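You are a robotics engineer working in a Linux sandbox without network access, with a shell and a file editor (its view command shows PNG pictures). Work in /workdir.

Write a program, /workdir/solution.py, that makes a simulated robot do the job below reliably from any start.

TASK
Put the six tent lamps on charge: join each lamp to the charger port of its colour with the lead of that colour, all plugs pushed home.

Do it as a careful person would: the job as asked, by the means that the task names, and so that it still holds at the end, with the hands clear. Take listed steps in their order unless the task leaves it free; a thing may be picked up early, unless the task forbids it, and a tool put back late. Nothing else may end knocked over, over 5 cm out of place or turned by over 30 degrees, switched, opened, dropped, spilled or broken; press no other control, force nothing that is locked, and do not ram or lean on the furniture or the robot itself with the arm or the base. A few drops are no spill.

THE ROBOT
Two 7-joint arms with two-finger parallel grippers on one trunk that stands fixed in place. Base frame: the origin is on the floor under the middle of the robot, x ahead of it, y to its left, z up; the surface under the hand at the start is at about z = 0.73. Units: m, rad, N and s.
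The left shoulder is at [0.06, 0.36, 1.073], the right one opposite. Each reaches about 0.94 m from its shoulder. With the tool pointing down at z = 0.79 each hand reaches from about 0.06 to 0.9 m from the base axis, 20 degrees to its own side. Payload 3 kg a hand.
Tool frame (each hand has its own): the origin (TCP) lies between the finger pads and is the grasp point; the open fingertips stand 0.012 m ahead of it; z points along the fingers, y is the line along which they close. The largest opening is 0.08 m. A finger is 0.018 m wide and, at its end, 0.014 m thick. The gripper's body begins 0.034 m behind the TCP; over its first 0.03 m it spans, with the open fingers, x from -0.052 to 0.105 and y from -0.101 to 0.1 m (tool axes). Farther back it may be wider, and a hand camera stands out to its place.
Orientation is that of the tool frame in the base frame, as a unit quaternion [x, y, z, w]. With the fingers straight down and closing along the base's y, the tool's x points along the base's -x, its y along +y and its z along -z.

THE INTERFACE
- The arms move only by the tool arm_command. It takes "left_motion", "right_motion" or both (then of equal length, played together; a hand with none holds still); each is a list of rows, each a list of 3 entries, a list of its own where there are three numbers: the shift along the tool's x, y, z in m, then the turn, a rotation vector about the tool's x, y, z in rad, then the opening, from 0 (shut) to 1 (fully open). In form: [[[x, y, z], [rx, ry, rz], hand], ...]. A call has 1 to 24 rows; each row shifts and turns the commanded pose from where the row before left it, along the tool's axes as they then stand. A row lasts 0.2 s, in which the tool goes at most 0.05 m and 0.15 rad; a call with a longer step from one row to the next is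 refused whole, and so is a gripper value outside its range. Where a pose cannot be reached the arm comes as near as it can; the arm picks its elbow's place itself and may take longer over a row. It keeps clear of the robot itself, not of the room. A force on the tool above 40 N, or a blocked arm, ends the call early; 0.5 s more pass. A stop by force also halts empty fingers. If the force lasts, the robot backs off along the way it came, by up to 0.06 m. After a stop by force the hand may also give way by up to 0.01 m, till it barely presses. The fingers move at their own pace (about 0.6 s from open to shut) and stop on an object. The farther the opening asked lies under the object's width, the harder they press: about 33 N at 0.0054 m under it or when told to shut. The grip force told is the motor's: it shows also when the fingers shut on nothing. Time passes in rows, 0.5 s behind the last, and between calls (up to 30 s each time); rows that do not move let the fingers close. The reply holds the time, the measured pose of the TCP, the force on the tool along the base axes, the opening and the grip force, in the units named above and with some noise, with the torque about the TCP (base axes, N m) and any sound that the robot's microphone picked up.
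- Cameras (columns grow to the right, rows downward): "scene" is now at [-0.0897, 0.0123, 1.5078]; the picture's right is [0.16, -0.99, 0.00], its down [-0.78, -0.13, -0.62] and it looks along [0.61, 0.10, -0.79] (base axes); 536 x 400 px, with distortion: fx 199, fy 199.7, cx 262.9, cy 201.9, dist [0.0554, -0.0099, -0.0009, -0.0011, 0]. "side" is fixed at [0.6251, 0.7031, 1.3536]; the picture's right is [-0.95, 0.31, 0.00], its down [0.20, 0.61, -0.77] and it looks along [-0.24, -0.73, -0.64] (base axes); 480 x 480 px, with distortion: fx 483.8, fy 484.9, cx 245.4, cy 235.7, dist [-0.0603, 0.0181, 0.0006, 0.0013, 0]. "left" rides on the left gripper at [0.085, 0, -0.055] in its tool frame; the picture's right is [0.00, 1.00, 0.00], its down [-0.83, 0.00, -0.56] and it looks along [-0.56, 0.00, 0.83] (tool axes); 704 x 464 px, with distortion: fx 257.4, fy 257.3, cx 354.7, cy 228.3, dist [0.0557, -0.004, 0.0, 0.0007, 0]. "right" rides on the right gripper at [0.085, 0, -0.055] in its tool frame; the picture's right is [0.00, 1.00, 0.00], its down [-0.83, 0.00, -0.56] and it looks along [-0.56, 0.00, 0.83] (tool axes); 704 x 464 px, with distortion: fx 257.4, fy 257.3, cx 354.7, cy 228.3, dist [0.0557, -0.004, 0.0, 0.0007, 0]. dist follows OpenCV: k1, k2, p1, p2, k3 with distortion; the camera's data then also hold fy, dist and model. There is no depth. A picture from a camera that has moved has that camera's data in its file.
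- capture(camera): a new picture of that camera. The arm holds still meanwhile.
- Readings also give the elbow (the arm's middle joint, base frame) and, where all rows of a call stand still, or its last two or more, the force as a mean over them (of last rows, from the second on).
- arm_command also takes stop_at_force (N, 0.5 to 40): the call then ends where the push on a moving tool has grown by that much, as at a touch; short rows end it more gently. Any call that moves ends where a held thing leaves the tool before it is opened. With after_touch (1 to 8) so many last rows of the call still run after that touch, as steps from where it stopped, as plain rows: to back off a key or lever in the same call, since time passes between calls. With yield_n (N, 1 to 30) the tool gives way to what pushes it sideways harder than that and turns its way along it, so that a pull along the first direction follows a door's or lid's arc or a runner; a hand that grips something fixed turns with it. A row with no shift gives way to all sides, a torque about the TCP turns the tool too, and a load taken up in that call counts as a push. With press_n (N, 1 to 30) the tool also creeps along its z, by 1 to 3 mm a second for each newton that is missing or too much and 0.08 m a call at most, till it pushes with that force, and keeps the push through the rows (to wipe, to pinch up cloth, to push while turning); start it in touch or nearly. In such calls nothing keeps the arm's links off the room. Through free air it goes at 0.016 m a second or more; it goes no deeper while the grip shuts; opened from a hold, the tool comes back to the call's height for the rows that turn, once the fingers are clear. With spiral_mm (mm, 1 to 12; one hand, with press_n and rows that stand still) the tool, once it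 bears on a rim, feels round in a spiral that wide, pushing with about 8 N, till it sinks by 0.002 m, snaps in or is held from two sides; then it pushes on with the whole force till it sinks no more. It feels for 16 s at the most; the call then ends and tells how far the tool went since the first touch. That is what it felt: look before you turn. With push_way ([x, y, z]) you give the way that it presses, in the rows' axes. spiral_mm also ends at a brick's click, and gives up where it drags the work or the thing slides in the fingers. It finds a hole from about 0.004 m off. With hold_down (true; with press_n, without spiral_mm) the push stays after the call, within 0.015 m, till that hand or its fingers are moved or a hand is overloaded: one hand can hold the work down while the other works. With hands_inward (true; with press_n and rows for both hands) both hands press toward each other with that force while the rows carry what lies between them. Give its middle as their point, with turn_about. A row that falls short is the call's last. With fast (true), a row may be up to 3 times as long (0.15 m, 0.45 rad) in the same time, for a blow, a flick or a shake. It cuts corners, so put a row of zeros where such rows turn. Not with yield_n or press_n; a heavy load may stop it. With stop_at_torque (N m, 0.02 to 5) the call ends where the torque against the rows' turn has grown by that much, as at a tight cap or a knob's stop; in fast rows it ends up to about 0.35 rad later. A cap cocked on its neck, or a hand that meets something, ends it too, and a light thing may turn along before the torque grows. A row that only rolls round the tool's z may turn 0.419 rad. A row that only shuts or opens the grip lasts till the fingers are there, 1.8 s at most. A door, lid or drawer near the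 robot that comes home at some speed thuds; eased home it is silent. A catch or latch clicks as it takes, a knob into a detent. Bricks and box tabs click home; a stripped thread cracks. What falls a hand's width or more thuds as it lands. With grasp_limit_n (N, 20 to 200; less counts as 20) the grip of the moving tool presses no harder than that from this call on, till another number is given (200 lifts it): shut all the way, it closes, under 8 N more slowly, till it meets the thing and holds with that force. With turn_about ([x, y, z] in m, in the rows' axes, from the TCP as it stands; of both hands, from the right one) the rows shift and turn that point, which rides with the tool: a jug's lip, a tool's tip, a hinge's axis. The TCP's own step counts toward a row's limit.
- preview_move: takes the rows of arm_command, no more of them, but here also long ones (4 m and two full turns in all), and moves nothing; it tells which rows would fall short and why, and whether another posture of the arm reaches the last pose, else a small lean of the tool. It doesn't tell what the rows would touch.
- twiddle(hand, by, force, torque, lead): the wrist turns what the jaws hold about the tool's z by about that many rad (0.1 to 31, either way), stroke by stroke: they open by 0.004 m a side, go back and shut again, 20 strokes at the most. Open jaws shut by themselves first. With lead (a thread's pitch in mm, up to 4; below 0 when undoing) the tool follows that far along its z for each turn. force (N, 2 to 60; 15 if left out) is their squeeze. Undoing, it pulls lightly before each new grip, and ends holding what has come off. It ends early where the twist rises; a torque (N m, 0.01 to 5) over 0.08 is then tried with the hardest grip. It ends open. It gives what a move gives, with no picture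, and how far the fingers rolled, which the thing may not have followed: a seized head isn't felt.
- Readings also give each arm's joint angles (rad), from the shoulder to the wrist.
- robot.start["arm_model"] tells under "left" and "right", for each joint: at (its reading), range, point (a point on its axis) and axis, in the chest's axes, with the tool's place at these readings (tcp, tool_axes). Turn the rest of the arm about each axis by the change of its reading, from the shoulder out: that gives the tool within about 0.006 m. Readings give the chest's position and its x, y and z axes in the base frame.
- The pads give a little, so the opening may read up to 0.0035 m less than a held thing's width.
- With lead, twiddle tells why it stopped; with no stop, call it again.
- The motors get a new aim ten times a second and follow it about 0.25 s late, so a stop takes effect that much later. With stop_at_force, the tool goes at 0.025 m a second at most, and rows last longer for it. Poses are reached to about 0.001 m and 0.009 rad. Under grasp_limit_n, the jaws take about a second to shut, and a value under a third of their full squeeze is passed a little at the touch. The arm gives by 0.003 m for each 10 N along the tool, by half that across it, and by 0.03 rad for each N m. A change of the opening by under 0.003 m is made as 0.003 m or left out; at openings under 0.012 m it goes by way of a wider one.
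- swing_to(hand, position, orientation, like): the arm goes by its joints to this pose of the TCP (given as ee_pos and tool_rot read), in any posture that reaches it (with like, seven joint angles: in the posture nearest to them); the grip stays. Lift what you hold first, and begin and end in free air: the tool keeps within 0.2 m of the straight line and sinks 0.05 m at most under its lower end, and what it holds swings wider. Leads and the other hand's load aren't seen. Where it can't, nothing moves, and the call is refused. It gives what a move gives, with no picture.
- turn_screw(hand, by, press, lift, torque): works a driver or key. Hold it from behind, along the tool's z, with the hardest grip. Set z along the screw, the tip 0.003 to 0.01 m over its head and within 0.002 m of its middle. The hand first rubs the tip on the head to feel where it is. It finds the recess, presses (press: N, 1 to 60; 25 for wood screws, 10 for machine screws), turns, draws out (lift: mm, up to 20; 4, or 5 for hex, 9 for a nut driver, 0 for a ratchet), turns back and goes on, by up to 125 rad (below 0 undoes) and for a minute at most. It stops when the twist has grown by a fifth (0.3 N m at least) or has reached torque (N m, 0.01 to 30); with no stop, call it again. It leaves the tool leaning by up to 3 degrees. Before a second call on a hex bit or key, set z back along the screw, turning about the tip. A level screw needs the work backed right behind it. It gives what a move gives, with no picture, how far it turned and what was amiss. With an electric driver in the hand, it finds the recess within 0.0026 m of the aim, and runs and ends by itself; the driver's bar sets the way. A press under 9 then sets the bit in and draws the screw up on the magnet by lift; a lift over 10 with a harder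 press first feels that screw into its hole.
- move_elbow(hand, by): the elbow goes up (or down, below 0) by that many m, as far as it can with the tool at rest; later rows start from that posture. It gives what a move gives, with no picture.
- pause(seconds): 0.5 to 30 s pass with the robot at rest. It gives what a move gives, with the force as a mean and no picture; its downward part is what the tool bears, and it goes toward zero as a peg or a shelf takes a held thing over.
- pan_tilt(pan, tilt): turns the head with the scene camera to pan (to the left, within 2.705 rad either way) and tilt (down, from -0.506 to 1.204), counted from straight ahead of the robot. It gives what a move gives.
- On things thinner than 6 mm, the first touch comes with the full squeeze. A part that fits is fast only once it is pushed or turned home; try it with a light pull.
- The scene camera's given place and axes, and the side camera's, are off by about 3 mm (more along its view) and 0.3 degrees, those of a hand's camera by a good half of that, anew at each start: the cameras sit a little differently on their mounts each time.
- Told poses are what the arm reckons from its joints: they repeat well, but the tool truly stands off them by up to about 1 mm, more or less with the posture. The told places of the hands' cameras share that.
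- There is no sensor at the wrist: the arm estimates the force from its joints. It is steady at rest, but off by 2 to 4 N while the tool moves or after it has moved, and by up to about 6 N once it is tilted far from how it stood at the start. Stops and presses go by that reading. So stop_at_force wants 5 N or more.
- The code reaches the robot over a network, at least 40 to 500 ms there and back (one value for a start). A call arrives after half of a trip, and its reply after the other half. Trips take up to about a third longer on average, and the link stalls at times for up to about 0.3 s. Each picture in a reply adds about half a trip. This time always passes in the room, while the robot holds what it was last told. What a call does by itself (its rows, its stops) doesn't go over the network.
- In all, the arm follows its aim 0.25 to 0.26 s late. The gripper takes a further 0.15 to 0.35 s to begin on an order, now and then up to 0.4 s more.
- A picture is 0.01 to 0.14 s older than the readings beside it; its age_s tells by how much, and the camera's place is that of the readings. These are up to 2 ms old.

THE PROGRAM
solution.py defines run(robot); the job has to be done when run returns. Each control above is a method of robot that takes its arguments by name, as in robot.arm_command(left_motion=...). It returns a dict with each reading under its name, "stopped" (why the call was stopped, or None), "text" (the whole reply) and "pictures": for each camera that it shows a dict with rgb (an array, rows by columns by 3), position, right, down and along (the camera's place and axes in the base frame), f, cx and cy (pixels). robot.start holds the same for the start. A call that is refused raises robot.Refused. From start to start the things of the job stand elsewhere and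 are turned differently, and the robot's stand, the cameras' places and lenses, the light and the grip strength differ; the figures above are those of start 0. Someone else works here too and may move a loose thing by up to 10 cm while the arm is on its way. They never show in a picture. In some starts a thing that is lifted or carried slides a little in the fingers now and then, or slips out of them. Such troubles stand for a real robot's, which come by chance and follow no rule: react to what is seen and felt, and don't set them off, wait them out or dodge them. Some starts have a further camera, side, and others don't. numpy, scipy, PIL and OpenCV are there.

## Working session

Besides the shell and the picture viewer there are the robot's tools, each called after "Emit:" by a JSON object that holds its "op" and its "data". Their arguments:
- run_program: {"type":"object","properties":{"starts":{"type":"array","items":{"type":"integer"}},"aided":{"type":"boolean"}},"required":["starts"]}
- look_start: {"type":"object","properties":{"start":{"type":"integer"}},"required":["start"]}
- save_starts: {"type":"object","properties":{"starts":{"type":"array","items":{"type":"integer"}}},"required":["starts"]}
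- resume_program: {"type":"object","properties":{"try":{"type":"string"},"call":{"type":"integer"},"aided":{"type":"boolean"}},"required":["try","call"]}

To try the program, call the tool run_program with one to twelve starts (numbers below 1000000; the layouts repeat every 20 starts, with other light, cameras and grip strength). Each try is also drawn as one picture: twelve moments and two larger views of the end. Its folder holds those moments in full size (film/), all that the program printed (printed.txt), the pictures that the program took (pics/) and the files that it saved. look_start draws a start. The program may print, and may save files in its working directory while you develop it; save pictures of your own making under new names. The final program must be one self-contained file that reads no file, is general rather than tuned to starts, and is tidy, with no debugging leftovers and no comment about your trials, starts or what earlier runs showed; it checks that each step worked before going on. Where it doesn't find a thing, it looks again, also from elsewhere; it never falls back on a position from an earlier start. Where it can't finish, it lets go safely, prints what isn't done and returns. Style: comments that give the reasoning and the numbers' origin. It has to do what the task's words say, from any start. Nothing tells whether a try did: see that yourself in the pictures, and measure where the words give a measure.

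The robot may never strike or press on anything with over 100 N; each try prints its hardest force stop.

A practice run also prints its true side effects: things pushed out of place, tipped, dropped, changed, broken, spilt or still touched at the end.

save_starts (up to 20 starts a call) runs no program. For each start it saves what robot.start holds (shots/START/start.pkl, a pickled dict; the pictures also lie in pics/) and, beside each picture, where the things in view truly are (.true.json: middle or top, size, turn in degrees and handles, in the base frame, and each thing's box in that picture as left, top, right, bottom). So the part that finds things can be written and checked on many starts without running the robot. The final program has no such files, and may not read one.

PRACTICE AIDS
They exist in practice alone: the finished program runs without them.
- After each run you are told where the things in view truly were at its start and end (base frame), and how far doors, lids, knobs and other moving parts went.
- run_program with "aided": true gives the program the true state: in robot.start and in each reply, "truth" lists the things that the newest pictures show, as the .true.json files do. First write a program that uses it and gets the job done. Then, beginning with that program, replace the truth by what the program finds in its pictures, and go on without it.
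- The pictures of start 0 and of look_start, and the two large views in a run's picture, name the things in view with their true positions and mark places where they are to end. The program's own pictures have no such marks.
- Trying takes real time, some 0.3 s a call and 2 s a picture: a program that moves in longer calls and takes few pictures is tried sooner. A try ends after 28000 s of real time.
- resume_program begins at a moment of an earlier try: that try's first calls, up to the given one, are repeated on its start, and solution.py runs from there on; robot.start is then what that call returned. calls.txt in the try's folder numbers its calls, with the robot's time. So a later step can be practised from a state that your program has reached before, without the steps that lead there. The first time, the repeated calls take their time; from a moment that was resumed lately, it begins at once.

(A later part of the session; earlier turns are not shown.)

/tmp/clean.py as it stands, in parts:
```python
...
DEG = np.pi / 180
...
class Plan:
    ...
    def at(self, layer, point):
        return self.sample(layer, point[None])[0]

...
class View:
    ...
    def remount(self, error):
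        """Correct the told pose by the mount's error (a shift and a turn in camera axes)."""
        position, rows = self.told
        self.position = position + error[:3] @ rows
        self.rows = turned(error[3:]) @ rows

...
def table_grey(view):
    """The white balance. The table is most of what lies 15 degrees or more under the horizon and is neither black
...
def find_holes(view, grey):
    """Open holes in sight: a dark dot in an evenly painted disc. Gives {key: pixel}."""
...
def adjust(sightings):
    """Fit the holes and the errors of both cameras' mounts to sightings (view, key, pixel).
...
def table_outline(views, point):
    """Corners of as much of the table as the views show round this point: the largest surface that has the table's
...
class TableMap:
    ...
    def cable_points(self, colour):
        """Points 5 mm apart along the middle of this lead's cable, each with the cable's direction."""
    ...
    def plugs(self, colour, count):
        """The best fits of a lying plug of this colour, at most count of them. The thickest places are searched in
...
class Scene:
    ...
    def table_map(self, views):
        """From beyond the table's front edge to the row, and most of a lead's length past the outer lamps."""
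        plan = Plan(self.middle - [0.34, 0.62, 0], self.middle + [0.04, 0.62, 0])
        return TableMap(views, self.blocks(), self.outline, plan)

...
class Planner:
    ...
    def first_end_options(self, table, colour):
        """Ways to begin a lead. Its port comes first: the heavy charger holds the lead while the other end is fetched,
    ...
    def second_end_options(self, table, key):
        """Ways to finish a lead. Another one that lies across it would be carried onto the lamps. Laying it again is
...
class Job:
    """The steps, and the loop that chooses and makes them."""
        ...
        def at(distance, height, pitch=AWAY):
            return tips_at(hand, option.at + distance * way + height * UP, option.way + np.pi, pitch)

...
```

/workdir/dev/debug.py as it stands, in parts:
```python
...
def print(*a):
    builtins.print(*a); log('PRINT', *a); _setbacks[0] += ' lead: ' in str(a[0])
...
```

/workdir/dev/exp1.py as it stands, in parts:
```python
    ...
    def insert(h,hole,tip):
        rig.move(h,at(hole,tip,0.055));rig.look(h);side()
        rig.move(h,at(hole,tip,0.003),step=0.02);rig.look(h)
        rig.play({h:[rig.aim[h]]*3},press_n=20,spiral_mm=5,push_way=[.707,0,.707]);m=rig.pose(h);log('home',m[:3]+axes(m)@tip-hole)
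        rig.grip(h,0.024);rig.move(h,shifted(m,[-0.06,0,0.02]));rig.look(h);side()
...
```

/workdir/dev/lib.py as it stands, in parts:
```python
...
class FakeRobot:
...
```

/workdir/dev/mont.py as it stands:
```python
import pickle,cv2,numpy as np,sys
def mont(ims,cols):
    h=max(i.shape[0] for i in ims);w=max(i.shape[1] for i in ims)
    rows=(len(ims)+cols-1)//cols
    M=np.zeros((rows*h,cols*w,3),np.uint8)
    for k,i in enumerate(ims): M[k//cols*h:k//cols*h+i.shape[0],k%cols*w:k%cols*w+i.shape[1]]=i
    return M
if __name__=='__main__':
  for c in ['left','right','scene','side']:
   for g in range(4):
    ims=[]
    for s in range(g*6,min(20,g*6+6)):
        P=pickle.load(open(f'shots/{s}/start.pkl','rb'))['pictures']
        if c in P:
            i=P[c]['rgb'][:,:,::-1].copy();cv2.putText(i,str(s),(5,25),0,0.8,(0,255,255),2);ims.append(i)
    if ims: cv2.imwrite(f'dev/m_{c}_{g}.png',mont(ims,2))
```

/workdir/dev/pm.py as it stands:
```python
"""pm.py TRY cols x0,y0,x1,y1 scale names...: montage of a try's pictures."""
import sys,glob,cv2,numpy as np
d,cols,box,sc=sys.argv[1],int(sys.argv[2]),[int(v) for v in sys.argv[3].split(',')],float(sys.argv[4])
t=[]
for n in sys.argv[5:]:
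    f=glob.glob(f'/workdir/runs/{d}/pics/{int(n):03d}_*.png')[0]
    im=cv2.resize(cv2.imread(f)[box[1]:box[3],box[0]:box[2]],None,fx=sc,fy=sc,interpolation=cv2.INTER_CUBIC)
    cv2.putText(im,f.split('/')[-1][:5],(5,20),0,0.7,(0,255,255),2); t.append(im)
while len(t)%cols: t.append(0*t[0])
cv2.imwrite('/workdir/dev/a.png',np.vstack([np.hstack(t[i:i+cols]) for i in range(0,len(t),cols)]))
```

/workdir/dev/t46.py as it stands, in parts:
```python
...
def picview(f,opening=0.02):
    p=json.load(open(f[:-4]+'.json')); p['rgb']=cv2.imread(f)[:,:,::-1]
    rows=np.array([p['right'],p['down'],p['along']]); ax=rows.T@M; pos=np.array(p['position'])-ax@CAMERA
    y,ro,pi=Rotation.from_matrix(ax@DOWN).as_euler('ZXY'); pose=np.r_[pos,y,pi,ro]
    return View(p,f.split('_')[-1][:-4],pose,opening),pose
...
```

View /workdir/dev/a.png

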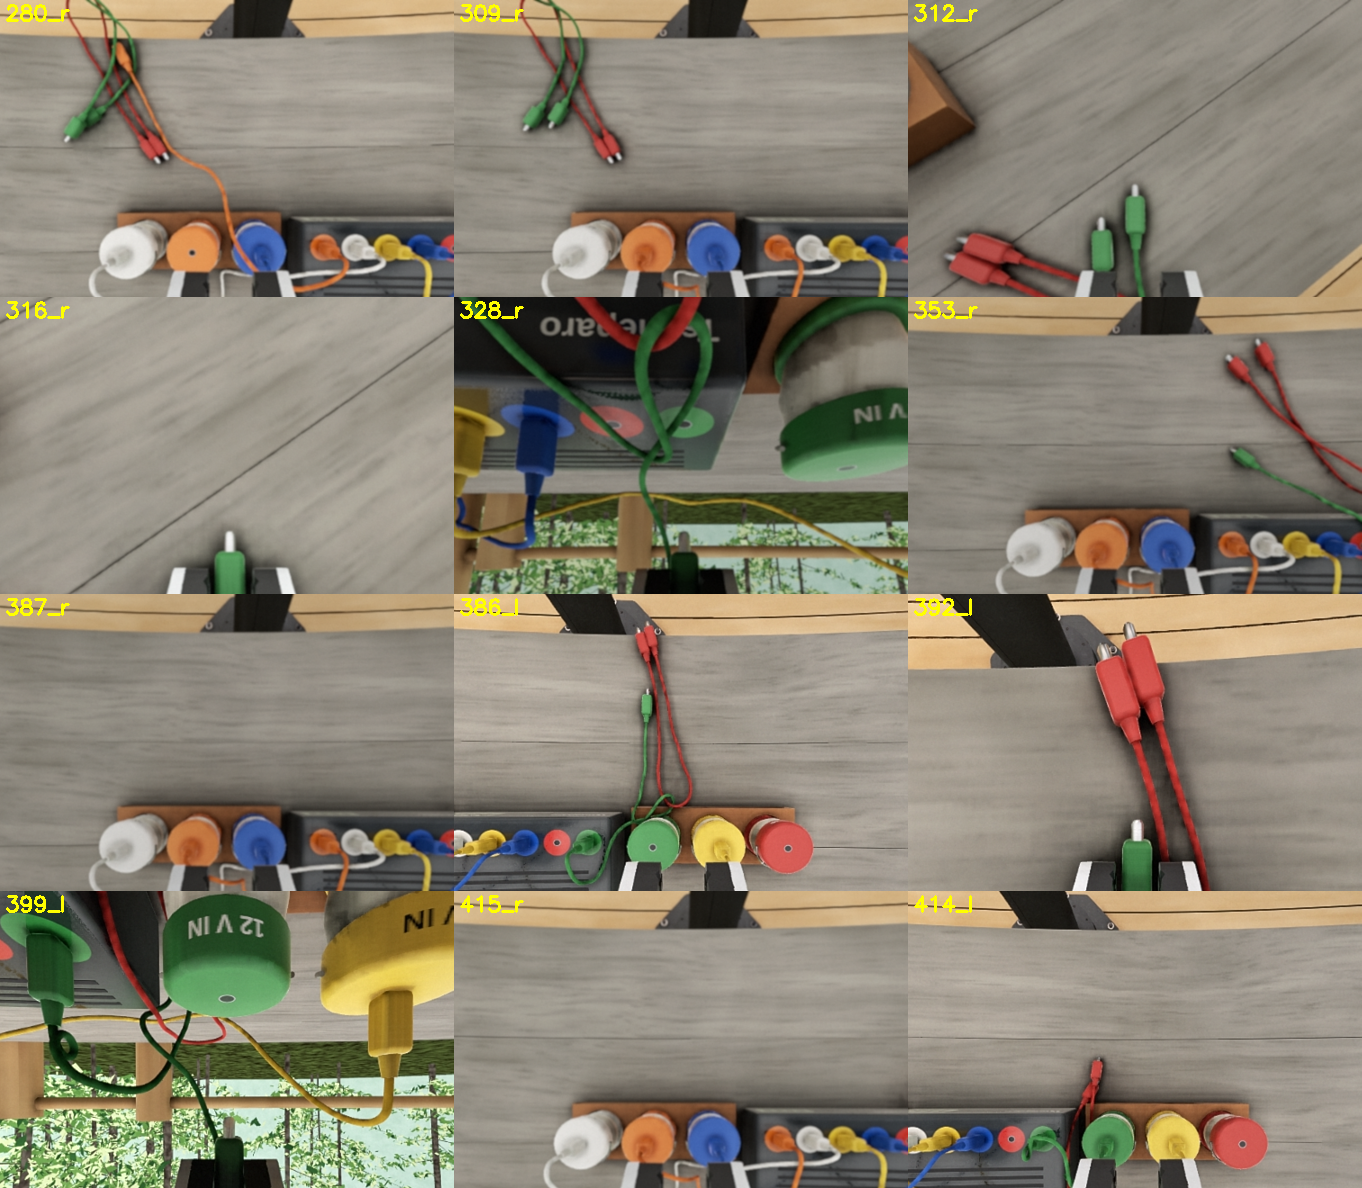

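```bash
cd /workdir; python3 dev/pm.py 047_start418 2 0,0,704,400 0.95 14 245 247 250 263 280; sed -n 1,239p src/d_table.py | grep -n "def lie" -A48
```

```text
136:    def lie(self, colour):
137-        """How this lead lies among the others. Each one that passes over it cuts its picture in two; gaps of up to
138-        two cable widths with nothing in them, and what is out of sight, are not cuts."""
139-        own, others = self.solids[colour], self.others(colour)
140-        joined = ndimage.binary_dilation(own, iterations=4) & ~ndimage.binary_dilation(others) | own
141-        pieces, _ = ndimage.label(np.pad(joined | ~self.seen, 1, constant_values=True), np.ones((3, 3)))
142-        pieces = pieces[1:-1, 1:-1]
143-        touching = np.unique(pieces[own & ndimage.binary_dilation(others, iterations=4)])
144-        return Record(touched=len(touching) > 0, covered=max(len(touching) - 1, 0),
145-                      centre=self.plan.place(np.argwhere(own).mean(0) if own.any() else 0),
146-                      bare_from=lambda point: (pieces[own] == self.plan.sample(pieces, point[None], order=0)).mean())
147-
148-    def cable_points(self, colour):
149-        """Points 5 mm apart along the middle of this lead's cable, each with the cable's direction."""
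150-        plan, layer = self.plan, self.layers[colour]
151-        thin = (plan.blurred(layer, 0.0015) > 0.45) & (plan.blurred(layer, PLUG_BLUR) < 0.45)
152-        cells = plan.place(np.argwhere(thin & (self.inland > 0.02)))
153-        found = []
154-        for place in cells:
155-            if all(np.linalg.norm(place - point[:2]) > 0.005 for point, _ in found):
156-                near = cells[np.linalg.norm(cells - place, axis=1) < 0.009]
157-                if len(near) * plan.cell ** 2 > 35e-6:        # half of the 18 x 4 mm that a cable fills here
158-                    spread, ways = np.linalg.eigh(np.cov(near.T))
159-                    if spread[1] > 4 * spread[0]:             # at least twice as long as wide
160-                        found.append((np.append(near.mean(0), TABLE), np.arctan2(ways[1, 1], ways[0, 1])))
161-        return found
162-
163-    def plug_misfit(self, colour, spot, eye):
164-        """Seen minus expected outline of a plug at spot = (x, y, direction of its pin), scaled so that the squares
165-        add up to the share of the outline that is wrong."""
166-        u, v = np.mgrid[-0.029:0.0281:0.001, -0.012:0.0121:0.001]
167-        along, across = heading(spot[2])[:2], heading(spot[2] + np.pi / 2)[:2]
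168-        # Seen at a slant, the sides add to the outline, evenly about its middle. The body's section is a 7 mm square
169-        # with 3 mm of rounding on it.
170-        slant = (spot[:2] - eye[:2]) / (eye[2] - LYING)
171-        sideways, endways = abs(slant @ across), abs(slant @ along)
172-        round_gain = np.hypot(1, sideways)
173-
174-        def bar(low, high, half):       # with edges as soft as a pixel
175-            return np.prod([ramp(d, -0.0012, 0.0012) for d in (u - low, high - u, half - abs(v))], axis=0)
176-
177-        body = bar(-BODY - 0.005 * endways, BODY + 0.004 * endways, 0.0035 * (1 + sideways) + 0.003 * round_gain)
178-        relief = bar(-RELIEF, 0, (0.0045 + 0.13 * (u + BODY)) * round_gain)      # tapers from 9 to 6.5 mm
179-        shape = np.maximum.reduce([body, relief, bar(-0.04, 0, 0.002 * round_gain)])
180-        pin = bar(BODY - 0.002, PIN_TIP, 0.0023 * round_gain) * (1 - shape)
181-        points = spot[:2] + u[..., None] * along + v[..., None] * across
182-        seen = {name: self.plan.sample(layer, points) for name, layer in self.layers.items()}
183-        own = seen[colour]
184-        # What is missing counts less where another lead lies across the plug.
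```

View /workdir/dev/a.png

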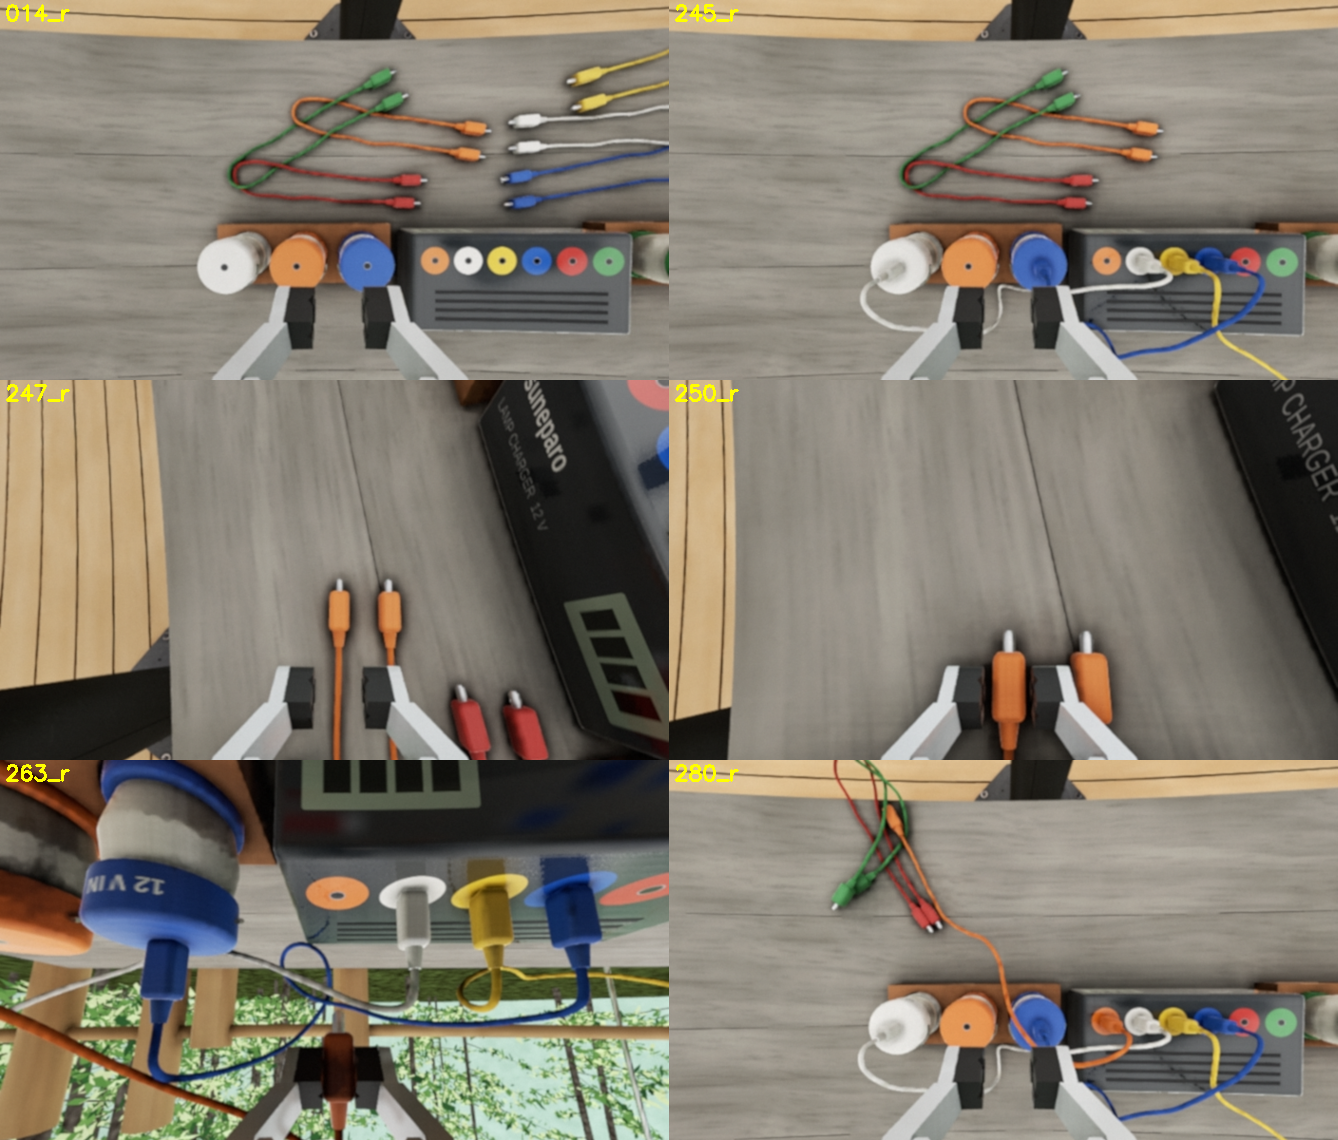

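```bash
cd /workdir; cat dev/t46.py; sed -n 1,135p src/d_table.py; sed -n 184,239p src/d_table.py
```

```text
"""clean runs: share of each colour between the pads in all low looks at the table"""
from lib import *
M=np.array([[0,1,0],[-0.83,0,-0.56],[-0.56,0,0.83]]); M/=np.linalg.norm(M,axis=1)[:,None]
def picview(f,opening=0.02):
    p=json.load(open(f[:-4]+'.json')); p['rgb']=cv2.imread(f)[:,:,::-1]
    rows=np.array([p['right'],p['down'],p['along']]); ax=rows.T@M; pos=np.array(p['position'])-ax@CAMERA
    y,ro,pi=Rotation.from_matrix(ax@DOWN).as_euler('ZXY'); pose=np.r_[pos,y,pi,ro]
    return View(p,f.split('_')[-1][:-4],pose,opening),pose
if __name__=='__main__':
  for r in sorted(glob.glob(f'/workdir/runs/{sys.argv[1]}')):
    for f in sorted(glob.glob(r+'/pics/*_left.png')+glob.glob(r+'/pics/*_right.png')):
        v,pose=picview(f)
        if pose[2]>0.752 or pose[4]<30*DEG: continue
        yaw=pose[3]+np.pi; point=np.append((pose[:3]+0.006*heading(yaw))[:2],LYING)
        t=TableMap([v],[],np.array([[0,-1],[1,-1],[1,1],[0,1.]]),Plan(point-0.06,point+0.06,0.0005))
        s={c:round(float(t.share(t.layers[c],point,yaw,(-0.01,0.01),(0,0.006))),2) for c in COLOURS}
        s={c:x for c,x in s.items() if x>0.03}
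        if max(s.values(),default=0)<0.72 or len(s)>1: print(r[-8:],f[-13:],s,flush=True)


# --------------------------------------------------------------------------------------- the row of charger and lamps

class Block:
    """An upright box on the table, round a point: so far in front, behind and to each side."""

    def __init__(self, origin, yaw, front, back, half, top):
        self.origin = np.append(origin[:2], 0)
        self.rows = turned(UP * yaw).T
        self.low, self.high = np.array([-front, -half, TABLE]), np.array([back, half, top])

    def corners(self, spare):
        return self.origin + box_corners(*zip(self.low - spare, self.high + spare)) @ self.rows

    def gap(self, points):
        """Distance of points from the box, below zero inside it."""
        local = (points - self.origin) @ self.rows.T
        out = np.maximum(self.low - local, local - self.high)
        return np.linalg.norm(np.maximum(out, 0), axis=-1) + np.minimum(out.max(-1), 0)


def row_blocks(holes, filled):
    """The charger, the lamps, their racks and the standing plugs, each by its outer size round its holes."""
    ports = np.array([point for (kind, _), point in holes.items() if kind == 'port'])
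    yaw = -np.arctan(np.polyfit(ports[:, 1], ports[:, 0], 1)[0])
    blocks = [Block(ports.mean(0), yaw, 0.029, 0.075, 0.12, FACE['port'])]
    for key, point in holes.items():
        if key[0] == 'lamp':
            blocks += [Block(point, 0, 0.029, 0.029, 0.029, FACE['lamp']),
                       Block(point, 0, 0.042, 0.042, 0.046, TABLE + 0.022)]
        if key in filled:
            blocks.append(Block(point, 0, 0.007, 0.007, 0.007, point[2] + 0.04))
    return blocks


def table_outline(views, point):
    """Corners of as much of the table as the views show round this point: the largest surface that has the table's
    grey, give or take shadows and gloss."""
    plan = Plan(point - [0.45, 0.95, 0], point + [0.45, 0.95, 0], 0.002)
    wood = np.zeros(plan.shape, np.uint8)
    for view in views:
        rgb, seen = view.warp(plan.points(TABLE))
        relative = plan.blurred(rgb, 0.002) / table_grey(view)
        high, low = relative.max(-1), relative.min(-1)
        wood |= seen & (high - low < 0.13 * high) & (low > 0.62) & (high < 1.45)
    # Drop specks under 10 mm, bridge the leads (18 mm), then cut off all that is narrower than 42 mm.
    for operation, cells in ((cv2.MORPH_OPEN, 5), (cv2.MORPH_CLOSE, 9), (cv2.MORPH_OPEN, 21)):
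        wood = cv2.morphologyEx(wood, operation, np.ones((cells, cells), np.uint8))
    parts, _ = ndimage.label(wood)
    inner = ndimage.binary_erosion(parts == np.bincount(parts[parts > 0]).argmax(), iterations=3)
    return plan.place(cv2.convexHull(np.argwhere(inner).astype(np.int32))[:, 0])


# ------------------------------------------------------------------------------------------------- leads on the table

# A plug, along its axis from the middle of its body: the pin's tip, the body's ends, and the end of the strain
# relief. The body is 13 mm square, the pin 4.6 mm and the cable 4 mm thick.
PIN_TIP, BODY, RELIEF = 0.023, 0.0138, 0.024
PIN = PIN_TIP - BODY
LYING = TABLE + 0.0065
CABLE_LENGTH = 0.43
# Under a blur of this width a cable keeps 0.3 of its colour, a plug 0.75 and two plugs side by side 0.95.
PLUG_BLUR = 0.0055


class TableMap:
    """What lies on the table, from one or more views, drawn at the height of a lying plug's axis."""

    def __init__(self, views, blocks, outline, plan):
        self.plan = plan
        points = plan.points(LYING)
        inside = np.zeros(plan.shape, np.uint8)
        cv2.fillConvexPoly(inside, plan.index(outline)[:, ::-1].round().astype(np.int32), 1)
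        self.inland = ndimage.distance_transform_edt(inside) * plan.cell        # distance from the table's edge
        self.layers = {colour: np.zeros(plan.shape, np.float32) for colour in COLOURS}
        self.eye = np.zeros(plan.shape + (3,), np.float32)                      # where each place was seen from
        finest = np.full(plan.shape, np.inf)
        for view in views:
            clear = view.clear.copy()
            for block in blocks:
                view.hide(block.corners(0.002), clear)
            rgb, seen = view.warp(points, clear)
            # Each place comes from the view with the smallest pixels there. Over 3 mm a pixel, a cable is lost.
            sight = points - view.position
            pixel = np.linalg.norm(sight, axis=-1) ** 2 / -sight[..., 2] / view.focal[0]
            seen &= (inside > 0) & (pixel < 0.0031)
            if not seen.any():
                continue
            # Shading and vignetting change slowly. The upper quartile over 0.1 m follows them, and neither the leads
            # nor their shadows.
            grey = table_grey(view)
            bright = (rgb / grey).min(-1)
            skip = round(0.005 / plan.cell)
            coarse = np.where(seen, bright, np.median(bright[seen]))[::skip, ::skip]
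            light = cv2.resize(ndimage.percentile_filter(coarse, 72, size=21), plan.shape[::-1]).clip(0.5)
            use = seen & (pixel < finest)
            for colour, layer in paint_layers(rgb, grey, light).items():
                self.layers[colour][use] = layer[use]
            finest[use], self.eye[use] = pixel[use], view.position
        self.seen = np.isfinite(finest)

    def leads(self, without=None):
        return np.minimum(sum(layer for colour, layer in self.layers.items() if colour != without), 1)

    def crowd(self, colour):
        """How much of the other leads lies within a finger's width of each place."""
        return self.plan.blurred(self.leads(without=colour), 0.018)

    def lumps(self, layer):
        """The plugs without their cables: what a 9 mm disc fits into."""
        size = round(0.009 / self.plan.cell) | 1
        return cv2.morphologyEx(layer, cv2.MORPH_OPEN, cv2.getStructuringElement(cv2.MORPH_ELLIPSE, (size, size)))

    def share(self, layer, point, yaw, along, across):
        """How much of two mirrored strips beside a point is covered in this layer."""
        u, v = np.meshgrid(np.linspace(*along, 15), np.outer((1, -1), np.linspace(*across, 12)))
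        strips = point + u[..., None] * heading(yaw) + v[..., None] * heading(yaw + np.pi / 2)
        return self.plan.sample(layer, strips).mean()

    def solids(self):
        """Each lead's cells. Patches under 50 mm2 (12 mm of cable) are colour fringes. White needs twice that, as
        the pins of all leads look white."""
        solids = {}
        for colour, layer in self.layers.items():
            mask = self.plan.blurred(layer, 0.001) > 0.35
            parts, _ = ndimage.label(mask, np.ones((3, 3)))
            area = np.bincount(parts.ravel())[parts] * self.plan.cell ** 2
            solids[colour] = mask & (area > (110.5e-6 if colour == 'white' else 50.5e-6))
        return solids

    def others(self, colour):
        return np.any([self.solids[name] for name in COLOURS if name != colour], axis=0)

        # What is missing counts less where another lead lies across the plug.
        across_it = np.minimum(sum(seen[name] for name in COLOURS if name != colour), 1)
        misfit = (own - shape - (pin if colour == 'white' else 0)) * (1 - 0.6 * shape * across_it)
        # The lead's other plug may lie right beside this one; then the surplus on that one side counts less.
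        flanks = [(side * v > 0) * (abs(u) < BODY) * (1 - shape) for side in (1, -1)]
        lopsided = np.subtract(*((own * flank).sum() / (flank.sum() + 1) for flank in flanks))
        misfit[(misfit > 0) & (np.sign(lopsided) * v > 0.005)] *= 1 - 0.7 * ramp(abs(lopsided), 0.15, 0.4)
        return np.append(misfit, 0.7 * pin * (1 - seen['white'])) / np.sqrt((shape ** 2).sum())

    def fit_plug(self, colour, spot, eye):
        """The plug that fits best near a spot. The slope is probed in steps of 0.3 mm (3 % of an unknown that begins
        at 10 mm), which span the picture's grain."""
        scale = np.array([0.001, 0.001, 0.07])        # 0.07 rad move the body's ends by 1 mm
        fit = optimize.least_squares(lambda x: self.plug_misfit(colour, spot + (x - 10) * scale, eye),
                                     np.full(3, 10.0), diff_step=0.03, xtol=2e-3, ftol=1e-3, max_nfev=20)
        x, y, yaw = spot + (fit.x - 10) * scale
        return Record(colour=colour, point=np.array([x, y, LYING]), yaw=wrapped(yaw), quality=1 - 2 * fit.cost)

    def plugs(self, colour, count):
        """The best fits of a lying plug of this colour, at most count of them. The thickest places are searched in
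        steps of 3 mm and 15 degrees, and the ten best guesses that differ are refined."""
        skip = round(0.003 / self.plan.cell)
        thick = (self.plan.blurred(self.layers[colour], PLUG_BLUR) * self.seen)[::skip, ::skip]
        cells = np.argwhere((thick > 0.5) & (thick > 0.8 * ndimage.maximum_filter(thick, 7)))
        guesses = [(np.append(self.plan.place(index), yaw), self.eye[tuple(index)])
                   for index in skip * cells[np.argsort(-thick[tuple(cells.T)])[:120]]
                   for yaw in np.arange(24) * np.pi / 12]
        best = []
        for spot, eye in sorted(guesses, key=lambda guess: (self.plug_misfit(colour, *guess) ** 2).sum()):
            if all(np.hypot(*(spot - other)[:2]) > 0.007 or abs(wrapped(spot - other)[2]) > 40 * DEG
                   for other, _ in best):
                best.append((spot, eye))
        found, taken = [], np.full((1, 3), np.inf)
        for plug in sorted((self.fit_plug(colour, *guess) for guess in best[:10]), key=lambda plug: -plug.quality):
            # A plug fits by two thirds or more, which crossing cables do not. Two plugs can't overlap.
            axis = plug.point + np.outer((-0.009, 0, 0.009), heading(plug.yaw))
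            if plug.quality > 0.65 and spatial.distance.cdist(axis, taken).min() > 0.0105:
                found, taken = found + [plug], np.r_[taken, axis]
        return found[:count]

    def same_plug(self, plug, within):
        """The plug as this map shows it, or None if it is not about where it was. One that lies 10 mm or more to the
        side is taken for its neighbour, which is at least a body's width away."""
        def off(other):
            return np.linalg.norm(other.point - plug.point)

        return min((other for other in self.plugs(plug.colour, 2)
                    if off(other) < within and abs(wrapped(other.yaw - plug.yaw)) < 25 * DEG
                    and abs((other.point - plug.point) @ heading(plug.yaw + np.pi / 2)) < 0.01), key=off, default=None)

    def shows(self, plug):
        """Whether this plug's colour prevails in the 25 x 20 mm that the pads would close on. Unlike a fit, this
        needs no outline, which a neighbour and the fingers' shadow may hide."""
        own, others = (self.share(layer, plug.point, plug.yaw, (-0.016, 0.009), (0, 0.01))
                       for layer in (self.layers[plug.colour], self.leads(without=plug.colour)))
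        return own > others
```

```bash
cd /workdir; cat src/g_scene.py; cat dev/lib.py
```

```text
# ------------------------------------------------------------------------------------------------------------ looking

class Scene:
    """What is known of the holes and the table, and the looks that keep it up to date."""

    def __init__(self, rig):
        self.rig = rig
        self.holes = {}             # key: the middle of the hole's mouth
        self.filled = set()         # the keys of the holes that have a plug in them
        self.middle = None          # of the charger's ports
        self.outline = None         # of the table
        self.grey = {}              # each hand camera's white balance, for views that show no table

    def look_from(self, middle, apart, height, yaw, pitch):
        """A picture from each hand, the cameras so far to either side of a point and so high over the table."""
        rig = self.rig
        places = {hand: [middle[0], middle[1] + side * apart, TABLE + height] for hand, side in SIDE.items()}
        rig.move_both({hand: [rig.in_reach(hand, camera_pose(place, SIDE[hand] * yaw, pitch))]
                       for hand, place in places.items()})
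        return [rig.look(hand) for hand in SIDE]

    def look_down(self, shift=(-0.06, 0.0), apart=0.2):
        """The cameras lean 34 degrees on the hands, so this pitch points them about straight down. From 0.34 m each
        shows its half of the table at 1.3 mm a pixel, with the fingertips still over the standing cables."""
        return self.look_from(self.middle[:2] + shift, apart, 0.34, 0, 32 * DEG)

    def look_at_row(self):
        """With less pitch the fingers hide none of the row."""
        return self.look_from(self.middle[:2] - [0.04, 0], 0.18, 0.33, 0, 14 * DEG)

    def find_row(self):
        """Find the twelve holes and the table, and calibrate the cameras on the holes. Gives views of the table."""
        views, sightings = [], []

        def survey(*where):
            for view in self.look_from(*where):
                views.append(view)
                sightings.extend((view, key, pixel) for key, pixel in find_holes(view, table_grey(view)).items())
            if sightings:
                self.holes, self.rig.mount = adjust(sightings)
            return [point for (kind, _), point in self.holes.items() if kind == 'port']

        # Search from the middle of the space that both arms reach, then from its corners.
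        self.rig.opening = {hand: PLUG_OPENING for hand in SIDE}
        for middle in ((0.6, 0.0), (0.45, 0.1), (0.72, -0.1), (0.72, 0.15), (0.45, -0.15)):
            ports = survey(middle, 0.2, 0.4, 0, 12 * DEG)
            if len(ports) >= 4:
                break
        must(len(ports) >= 4, 'the charger was not found')
        # Look once with the wrists turned, for the calibration; then from place to place till all are seen twice.
        middle = np.mean(ports, axis=0)[:2]
        survey(middle - [0.01, 0], 0.2, 0.32, 70 * DEG, 20 * DEG)
        for shift in ((-0.04, 0), (-0.08, 0.06), (-0.01, -0.06), (-0.08, -0.06), (-0.01, 0.06)):
            ports = survey(middle + shift, 0.18, 0.31, 0, 14 * DEG)
            if all(sum(seen == key for _, seen, _ in sightings) >= 2 for key in HOLES):
                break
        self.middle = np.mean(ports, axis=0)
        views += self.look_down()
        self.outline = table_outline(views, self.middle)
        self.grey = {view.hand: table_grey(view) for view in views[-2:]}
        return views[-2:]

    def review_holes(self, views):
        """A hole that shows open has no plug in it. One that shows elsewhere, by more than a view can err (3 mm) and
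        by no more than someone may move a thing (0.1 m), has been moved."""
        for view in views:
            for key, pixel in find_holes(view, table_grey(view)).items():
                point = view.on_plane(pixel, FACE[key[0]])
                off = np.linalg.norm(point - self.holes.get(key, point + UP))
                if key in self.filled and off < 0.003:
                    self.filled.remove(key)
                elif key not in self.filled and 0.006 < off < 0.12:
                    self.holes[key] = point

    def blocks(self):
        return row_blocks(self.holes, self.filled)

    def table_map(self, views):
        """From beyond the table's front edge to the row, and most of a lead's length past the outer lamps."""
        plan = Plan(self.middle - [0.34, 0.62, 0], self.middle + [0.04, 0.62, 0])
        return TableMap(views, self.blocks(), self.outline, plan)

    def close_up(self, hand, point):
        plan = Plan(point - 0.06, point + 0.06, 0.0005)
        return TableMap([self.rig.look(hand)], self.blocks(), self.outline, plan)

    def cable_shift(self, hand, colour, point):
        """From a point of a cable to where the hand sees the cable now: at most two cable widths."""
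        shifts = [seen - point for seen, _ in self.close_up(hand, point).cable_points(colour)]
        must(any(np.linalg.norm(shift) < 0.008 for shift in shifts), 'the cable is not where it was')
        return min(shifts, key=np.linalg.norm)
import glob,pickle,sys,os,json
sys.path.insert(0,'/workdir/dev')
for _f in sorted(glob.glob('/workdir/src/[a-y]_*.py')): exec(compile(open(_f).read(),_f,'exec'))
from mont import mont
np.set_printoptions(precision=4,suppress=True,linewidth=200)
def pkview(f):
    p=pickle.load(open(f,'rb'));v=View(p,p['hand'],np.array(p['tcp']),Rotation.from_quat(p['quat']).as_matrix(),p['width']);v.truth=p.get('truth');return v
def save(ims,cols=1,name='a',sc=1):
    ims=[np.clip(i,0,255).astype(np.uint8) for i in ims];ims=[(i[:,:,::-1] if i.ndim==3 else np.dstack([i]*3)) for i in ims]
    m=mont(ims,cols)
    if sc!=1: m=cv2.resize(m,None,fx=sc,fy=sc,interpolation=cv2.INTER_AREA if sc<1 else cv2.INTER_CUBIC)
    cv2.imwrite(f'/workdir/dev/{name}.png',m)
RUNS=sorted(glob.glob('/workdir/runs/008_*'),key=lambda s:int(s.split('start')[1]))
def truth_plugs(run):
    s=int(run.split('start')[1].split('/')[0])%20;T={}
    for c in ['scene','left','right','side']:
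        for t in json.load(open(f'/workdir/shots/{s}/pics/000_{c}.true.json'))['things']:
            if 'plug' in t['name']: T[tuple(t['centre'])]=t['name'].split()[0]
    return [(c,np.array(p)) for p,c in T.items()]
def log(*a): print(*a)
def rundir(r): return glob.glob(f'/workdir/runs/{r}')[0] if 'start' in r else glob.glob(f'/workdir/runs/{r}_*')[0]
def numbers(r, kind='v'): return sorted(int(f[-8:-4]) for f in glob.glob(rundir(r) + f'/{kind}[0-9]*.pkl'))
def loadview(r, n, mount=None):
    p = pickle.load(open(f'{rundir(r)}/v{n:04d}.pkl', 'rb'))
    pic = dict(rgb=p['rgb'], f=p['focal'][0], fy=p['focal'][1], cx=p['centre'][0], cy=p['centre'][1], dist=p['dist'], position=p['told'][0], right=p['told'][1][0], down=p['told'][1][1], along=p['told'][1][2])
    y, ro, pi = Rotation.from_matrix(p['tool_axes'] @ DOWN).as_euler('ZXY'); v = View(pic, p['hand'], np.r_[p['tool'], y, pi, ro], p['opening']); v.remount(p['mount'] if mount is None else mount[p['hand']]); v.number = n
    return v
def loadstate(r, n): return pickle.load(open(f'{rundir(r)}/s{n:04d}.pkl', 'rb'))
class FakeRobot:
    def __init__(s): s.start = pickle.load(open('/workdir/shots/0/start.pkl', 'rb'))
def loadjob(r, n):
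    j = Job(FakeRobot()); s = loadstate(r, n); j.rig.mount = s['mount']; j.planner.tried = s['failures']; j.planner.spots = s['spots']
    for k in ('holes', 'filled', 'middle', 'outline', 'grey'): setattr(j.scene, k, s[k])
    return j, [loadview(r, k, j.rig.mount) for k in [k for k in numbers(r) if k <= n][-2:]]
```

```bash
cd /workdir/dev; cat > cj.py <<'EOF'
"""rebuild a job's state from a clean run's pictures"""
from t46 import *
def pics(run): return {int(os.path.basename(f)[:3]): f for f in glob.glob(f'/workdir/runs/{run}/pics/*.png') if not os.path.basename(f).startswith('000')}
def cleanjob(run):
    P=pics(run); ns=sorted(P); j=Job(FakeRobot()); s=j.scene
    n=next(i for i in range(len(ns)) if abs(picview(P[ns[i]])[1][4]-32*DEG)<2*DEG)
    views=[picview(P[k])[0] for k in ns[:n+2]]
    s.holes,j.rig.mount=adjust([(v,k,p) for v in views[:n] for k,p in find_holes(v,table_grey(v)).items()])
    for v in views: v.remount(j.rig.mount[v.hand])
    s.middle=np.mean([p for k,p in s.holes.items() if k[0]=='port'],axis=0); s.outline=table_outline(views,s.middle); s.grey={v.hand:table_grey(v) for v in views[-2:]}
    def get(*nums):
        vs=[picview(P[k])[0] for k in nums]
        for v in vs: v.remount(j.rig.mount[v.hand])
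        return vs
    return j,get
def brief(o): return f"{o.cost:.1f} {o.step} {o.hand} {o.key} at {o.at[:2].round(3)}" + (' slide' if getattr(o,'run_up',0) else '')
def both(*cs): return {(k,c) for c in cs for k in ('port','lamp')}
EOF
cat > t50.py <<'EOF'
from cj import *
j,get=cleanjob('047_start418')
for nums,filled,cols in (((244,245),both('white','yellow','blue'),('green','orange','red')),((308,309),both('white','yellow','blue','orange'),('green','red')),((386,387),both('white','yellow','blue','orange')|{('port','green')},('green','red')),((414,415,417,418,421,422),both('white','yellow','blue','orange','green'),('red',))):
    j.scene.filled=filled; t=j.scene.table_map(get(*nums)); print(nums)
    for c in cols:
        lie=t.lie(c); pl=t.plugs(c,2)
        print(' ',c,'covered',lie.covered,[(p.point[:2].round(3),round(p.yaw/DEG),round(p.quality,2),round(lie.bare_from(p.point),2)) for p in pl], len(t.cable_points(c)))
        os_=sorted(j.planner.first_end_options(t,c) if ('port',c) not in filled else j.planner.second_end_options(t,('lamp',c)),key=lambda o:o.cost)
        seen=set()
        for o in os_:
            k=(o.step,tuple(o.plug.point[:2].round(3)) if o.step=='connect' else 0)
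            if k not in seen: seen.add(k); print('     ',brief(o))
EOF
python3 t50.py
```

```text
(244, 245)
  green covered 2 [(array([ 0.43 , -0.025]), 114, np.float64(0.93), np.float64(0.42)), (array([ 0.401, -0.04 ]), 116, np.float64(0.93), np.float64(0.34))] 60
      6.9 connect right ('port', 'green') at [ 0.401 -0.04 ]
      8.2 connect right ('port', 'green') at [0.413 0.014] slide
      12.9 move_lead left ('port', 'green') at [ 0.472 -0.172]
      18.6 rake left ('port', 'green') at [ 0.457 -0.083]
  orange covered 2 [(array([0.467, 0.082]), 80, np.float64(0.93), np.float64(0.34)), (array([0.501, 0.075]), 80, np.float64(0.93), np.float64(0.61))] 80
      6.6 connect right ('port', 'orange') at [0.467 0.082]
      12.8 move_lead left ('port', 'orange') at [ 0.466 -0.128]
      15.2 rake left ('port', 'orange') at [0.456 0.02 ]
  red covered 1 [(array([ 0.535, -0.   ]), 88, np.float64(0.93), np.float64(0.54)), (array([ 0.565, -0.009]), 84, np.float64(0.92), np.float64(0.46))] 81
      13.0 move_lead right ('port', 'red') at [ 0.508 -0.196]
      14.2 rake left ('port', 'red') at [ 0.531 -0.062]
(308, 309)
  green covered 0 [(array([ 0.453, -0.273]), -33, np.float64(0.96), np.float64(1.0)), (array([ 0.458, -0.306]), -37, np.float64(0.94), np.float64(1.0))] 25
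      1.4 connect right ('port', 'green') at [ 0.492 -0.331] slide
      2.5 connect right ('port', 'green') at [ 0.453 -0.273]
  red covered 3 [(array([ 0.5  , -0.214]), 32, np.float64(0.94), np.float64(0.77)), (array([ 0.494, -0.201]), 30, np.float64(0.94), np.float64(0.77))] 37
      7.2 connect right ('port', 'red') at [ 0.535 -0.192] slide
      7.6 connect right ('port', 'red') at [ 0.53 -0.18] slide
      13.8 move_lead right ('port', 'red') at [ 0.379 -0.286]
      15.8 rake right ('port', 'red') at [ 0.438 -0.229]
(386, 387)
  green covered 0 [(array([0.449, 0.248]), 178, np.float64(0.96), np.float64(1.0))] 31
      1.0 connect left ('lamp', 'green') at [0.449 0.248]
      3.0 lay_again left ('port', 'green') at [0.63 0.19]
  red covered 0 [(array([0.371, 0.244]), -161, np.float64(0.9), np.float64(1.0)), (array([0.371, 0.259]), -166, np.float64(0.81), np.float64(1.0))] 82
      0.9 connect left ('port', 'red') at [0.331 0.231] slide
      1.1 connect left ('port', 'red') at [0.33  0.249] slide
(414, 415, 417, 418, 421, 422)
  red covered 0 [(array([0.544, 0.244]), 172, np.float64(0.81), np.float64(1.0)), (array([0.573, 0.235]), -22, np.float64(0.81), np.float64(1.0))] 0
```

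```bash
cd /workdir; ls runs/047_start416/film; cat runs/047_start416/printed.txt; python3 - <<'EOF'
import sys; sys.path.insert(0,'/workdir/dev')
from cj import *
P=pics('047_start416')
for n in sorted(P):
    v,p=picview(P[n]); print(n,P[n].split('_')[-1][0],p[:3].round(3),(p[3:5]/DEG).round(), end=' | ') if p[2]<1.0 else None
EOF
echo; awk '{printf "%s:%s%s ", $1,$2, ($4=="arm_command"?"":"("substr($4,1,3)")")}' runs/047_start416/calls.txt | tail -c 2600
```

```text
00_0s.png
01_33s.png
02_60s.png
03_104s.png
04_146s.png
05_185s.png
06_231s.png
07_292s.png
08_365s.png
09_516s.png
10_641s.png
11_771s.png
All six lamps are on charge.
6 l [0.7   0.197 0.969] [70. 20.] | 7 r [ 0.699 -0.318  0.97 ] [-70.  20.] | 9 l [0.718 0.12  0.966] [-0. 14.] | 10 r [ 0.718 -0.24   0.967] [-0. 14.] | 13 l [0.66  0.146 0.978] [-0. 32.] | 14 r [ 0.67  -0.258  0.98 ] [ 0. 32.] | 17 r [ 0.444 -0.156  0.803] [-73.  45.] | 20 r [ 0.433 -0.121  0.747] [-74.  45.] | 34 r [0.678 0.031 0.885] [ -0. -45.] | 52 l [0.661 0.146 0.978] [-0. 32.] | 53 r [ 0.67  -0.258  0.979] [-0. 32.] | 56 l [ 0.537 -0.099  0.808] [34. 35.] | 59 l [ 0.515 -0.116  0.747] [33. 35.] | 67 l [0.67  0.119 0.908] [ -0. -55.] | 86 l [0.661 0.146 0.978] [-0. 32.] | 87 r [ 0.67  -0.258  0.979] [ 0. 32.] | 90 r [0.514 0.04  0.809] [88. 35.] | 93 r [0.513 0.01  0.747] [88. 35.] | 106 r [ 0.677 -0.113  0.884] [ -0. -55.] | 123 l [0.661 0.148 0.977] [-0. 32.] | 124 r [ 0.67  -0.258  0.98 ] [-0. 32.] | 126 r [ 0.537 -0.257  0.808] [ 0. 35.] | 130 r [ 0.507 -0.258  0.747] [ 2. 35.] | 137 r [ 0.668 -0.361  0.908] [ -0. -55.] | 155 l [0.661 0.145 0.978] [-0. 32.] | 156 r [ 0.67  -0.258  0.979] [-0. 32.] | 159 l [0.438 0.006 0.802] [78. 45.] | 162 l [ 0.431 -0.029  0.746] [78. 45.] | 174 l [ 0.677 -0.075  0.884] [ -0. -45.] | 190 l [0.661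 0.146 0.978] [-0. 32.] | 191 r [ 0.67 -0.26  0.98] [-0. 32.] | 193 l [0.529 0.035 0.808] [-9. 35.] | 197 l [0.5   0.04  0.746] [-10.  35.] | 203 l [0.669 0.192 0.906] [ -0. -55.] | 221 l [0.661 0.146 0.98 ] [-0. 32.] | 222 r [ 0.67  -0.258  0.98 ] [-0. 32.] | 224 r [0.592 0.076 0.816] [  5. -21.] | 237 l [0.662 0.147 0.978] [-0. 32.] | 238 r [ 0.67  -0.258  0.98 ] [-0. 32.] | 241 l [0.485 0.068 0.803] [88. 45.] | 244 l [0.484 0.032 0.747] [90. 45.] | 256 l [ 0.678 -0.04   0.883] [ -0. -45.] | 272 l [0.661 0.146 0.979] [-0. 32.] | 273 r [ 0.669 -0.259  0.98 ] [ 0. 32.] | 275 r [0.557 0.068 0.809] [-6. 35.] | 278 r [0.525 0.071 0.747] [-6. 35.] | 285 r [ 0.669 -0.218  0.909] [ -0. -55.] | 301 l [0.661 0.146 0.978] [ 0. 32.] | 302 r [ 0.67  -0.258  0.979] [-0. 32.] | 304 r [ 0.544 -0.236  0.816] [ 33. -21.] | 317 l [0.661 0.145 0.98 ] [-0. 32.] | 318 r [ 0.669 -0.258  0.98 ] [ 0. 32.] | 320 r [ 0.5   -0.264  0.803] [-33.  45.] | 323 r [ 0.469 -0.245  0.747] [-33.  45.] | 334 r [ 0.676 -0.148  0.884] [ -0. -45.] | 351 l [0.661 0.146 0.98 ] [-0. 32.] | 352 r [ 0.669 -0.258  0.979] [ 0. 32.] | 354 r [ 0.53  -0.028  0.803] [-43.  45.] | 357 r [ 0.503 -0.003  0.747] [-45.  45.] | 364 r [ 0.669 -0.29   0.909] [ -0. -45.] | 380 l [0.66  0.145 0.979] [ 0. 32.] | 381 r [ 0.669 -0.259  0.98 ] [-0. 32.] | 383 r [ 0.604 -0.121  0.815] [ -0. -21.] | 396 l [0.661 0.145 0.979] [ 0. 32.] | 397 r [ 0.67  -0.258  0.981] [ 0. 32.] | 399 r [ 0.5   -0.106  0.803] [-76.  45.] | 403 r [ 0.49  -0.07   0.747] [-76.  45.] | 413 r [ 0.678 -0.005  0.884] [ -0. -45.] | 429 l [0.662 0.146 0.978] [-0. 32.] | 430 r [ 0.67  -0.258  0.979] [ 0. 32.] | 432 l [ 0.519 -0.141  0.809] [ 7. 35.] | 435 l [ 0.491 -0.144  0.747] [ 8. 35.] | 441 l [0.67  0.263 0.908] [ -0. -55.] | 458 l [0.717 0.122 0.986] [-0. 14.]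 | 459 r [ 0.716 -0.238  0.987] [-0. 14.] | 461 l [0.662 0.146 0.979] [-0. 32.] | 462 r [ 0.67  -0.258  0.979] [-0. 32.] | 
cap) 190:357.7 191:357.8(cap) 192:359.1 193:361.9 194:364.5 195:365.4 196:370.4 197:372.0 198:373.2 199:375.0 200:376.8(swi) 201:379.3(swi) 202:380.5 203:380.6(cap) 204:380.8(cap) 205:394.2 206:394.3(cap) 207:396.2 208:399.0 209:399.1(cap) 210:401.2 211:402.4 212:407.8 213:408.9 214:413.5 215:416.1 216:418.7 217:421.5(mov) 218:423.5 219:424.7 220:424.8(cap) 221:426.1 222:428.2 223:430.4 224:431.2 225:432.0 226:432.8 227:433.6 228:434.4 229:435.7 230:436.8 231:438.4 232:441.5(swi) 233:443.8(swi) 234:445.7 235:445.8(cap) 236:446.0(cap) 237:451.1 238:451.2(cap) 239:453.9 240:456.7 241:456.8(cap) 242:458.9 243:461.3 244:463.9(mov) 245:468.9 246:469.9 247:470.0(cap) 248:471.5 249:472.5 250:474.9 251:477.1 252:478.0 253:478.8 254:479.6 255:480.4 256:481.4 257:482.4 258:483.9 259:488.0(swi) 260:490.5(swi) 261:491.9 262:492.0(cap) 263:492.1(cap) 264:503.1 265:503.1(cap) 266:504.4 267:507.2 268:509.9 269:510.8 270:513.6 271:515.2 272:516.4 273:518.0 274:520.0(swi) 275:522.5(swi) 276:524.4 277:524.5(cap) 278:524.7(cap) 279:534.7 280:534.8(cap) 281:536.5 282:539.3 283:539.4(cap) 284:541.4 285:542.8 286:547.4 287:552.1 288:554.7 289:557.4 290:560.1(mov) 291:562.1 292:563.3 293:563.4(cap) 294:564.7 295:566.8 296:569.0 297:569.8 298:570.6 299:571.5 300:572.3 301:573.3 302:574.1 303:575.6 304:576.6 305:578.2 306:582.0(swi) 307:584.5(swi) 308:586.6 309:586.7(cap) 310:586.8(cap) 311:592.1 312:592.2(cap) 313:594.0 314:596.8 315:596.9(cap) 316:598.9 317:601.7 318:604.6(mov) 319:609.2 320:610.2 321:610.3(cap) 322:611.8 323:612.9 324:615.2 325:617.5 326:618.3 327:619.1 328:619.9 329:620.7 330:621.5 331:622.7 332:623.7 333:625.1 334:628.7(swi) 335:631.2(swi) 336:633.2 337:633.3(cap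) 338:633.4(cap) 339:641.2 340:641.3(cap) 341:642.6 342:645.4 343:648.2 344:649.1 345:654.1 346:655.7 347:656.9 348:658.5 349:660.0(swi) 350:662.5(swi) 351:664.5 352:664.6(cap) 353:664.8(cap) 354:670.6 355:670.7(cap) 356:672.4 357:675.3 358:675.4(cap) 359:677.2 360:678.4 361:683.4 362:688.1 363:690.7 364:693.3 365:696.4(mov) 366:698.5 367:699.5 368:699.7(cap) 369:701.0 370:703.4 371:705.6 372:706.4 373:707.2 374:708.0 375:708.9 376:709.7 377:710.7 378:711.7 379:713.3 380:716.5(swi) 381:718.2(swi) 382:719.5 383:719.6(cap) 384:719.7(cap) 385:724.1 386:724.2(cap) 387:725.9 388:728.7 389:728.8(cap) 390:730.7 391:733.1 392:735.6(mov) 393:741.0 394:742.0 395:742.1(cap) 396:743.6 397:744.7 398:747.0 399:749.3 400:750.1 401:750.9 402:751.7 403:752.5 404:753.3 405:754.5 406:755.6 407:757.0 408:762.0(swi) 409:763.4(swi) 410:764.9 411:765.0(cap) 412:765.1(cap) 413:766.9 414:767.0(cap) 415:767.1(cap) 416:770.8 
```

```bash
cd /workdir; python3 dev/pm.py 047_start416 2 200,20,560,330 1.7 334 364 413 459
```

```text
(no output)
```

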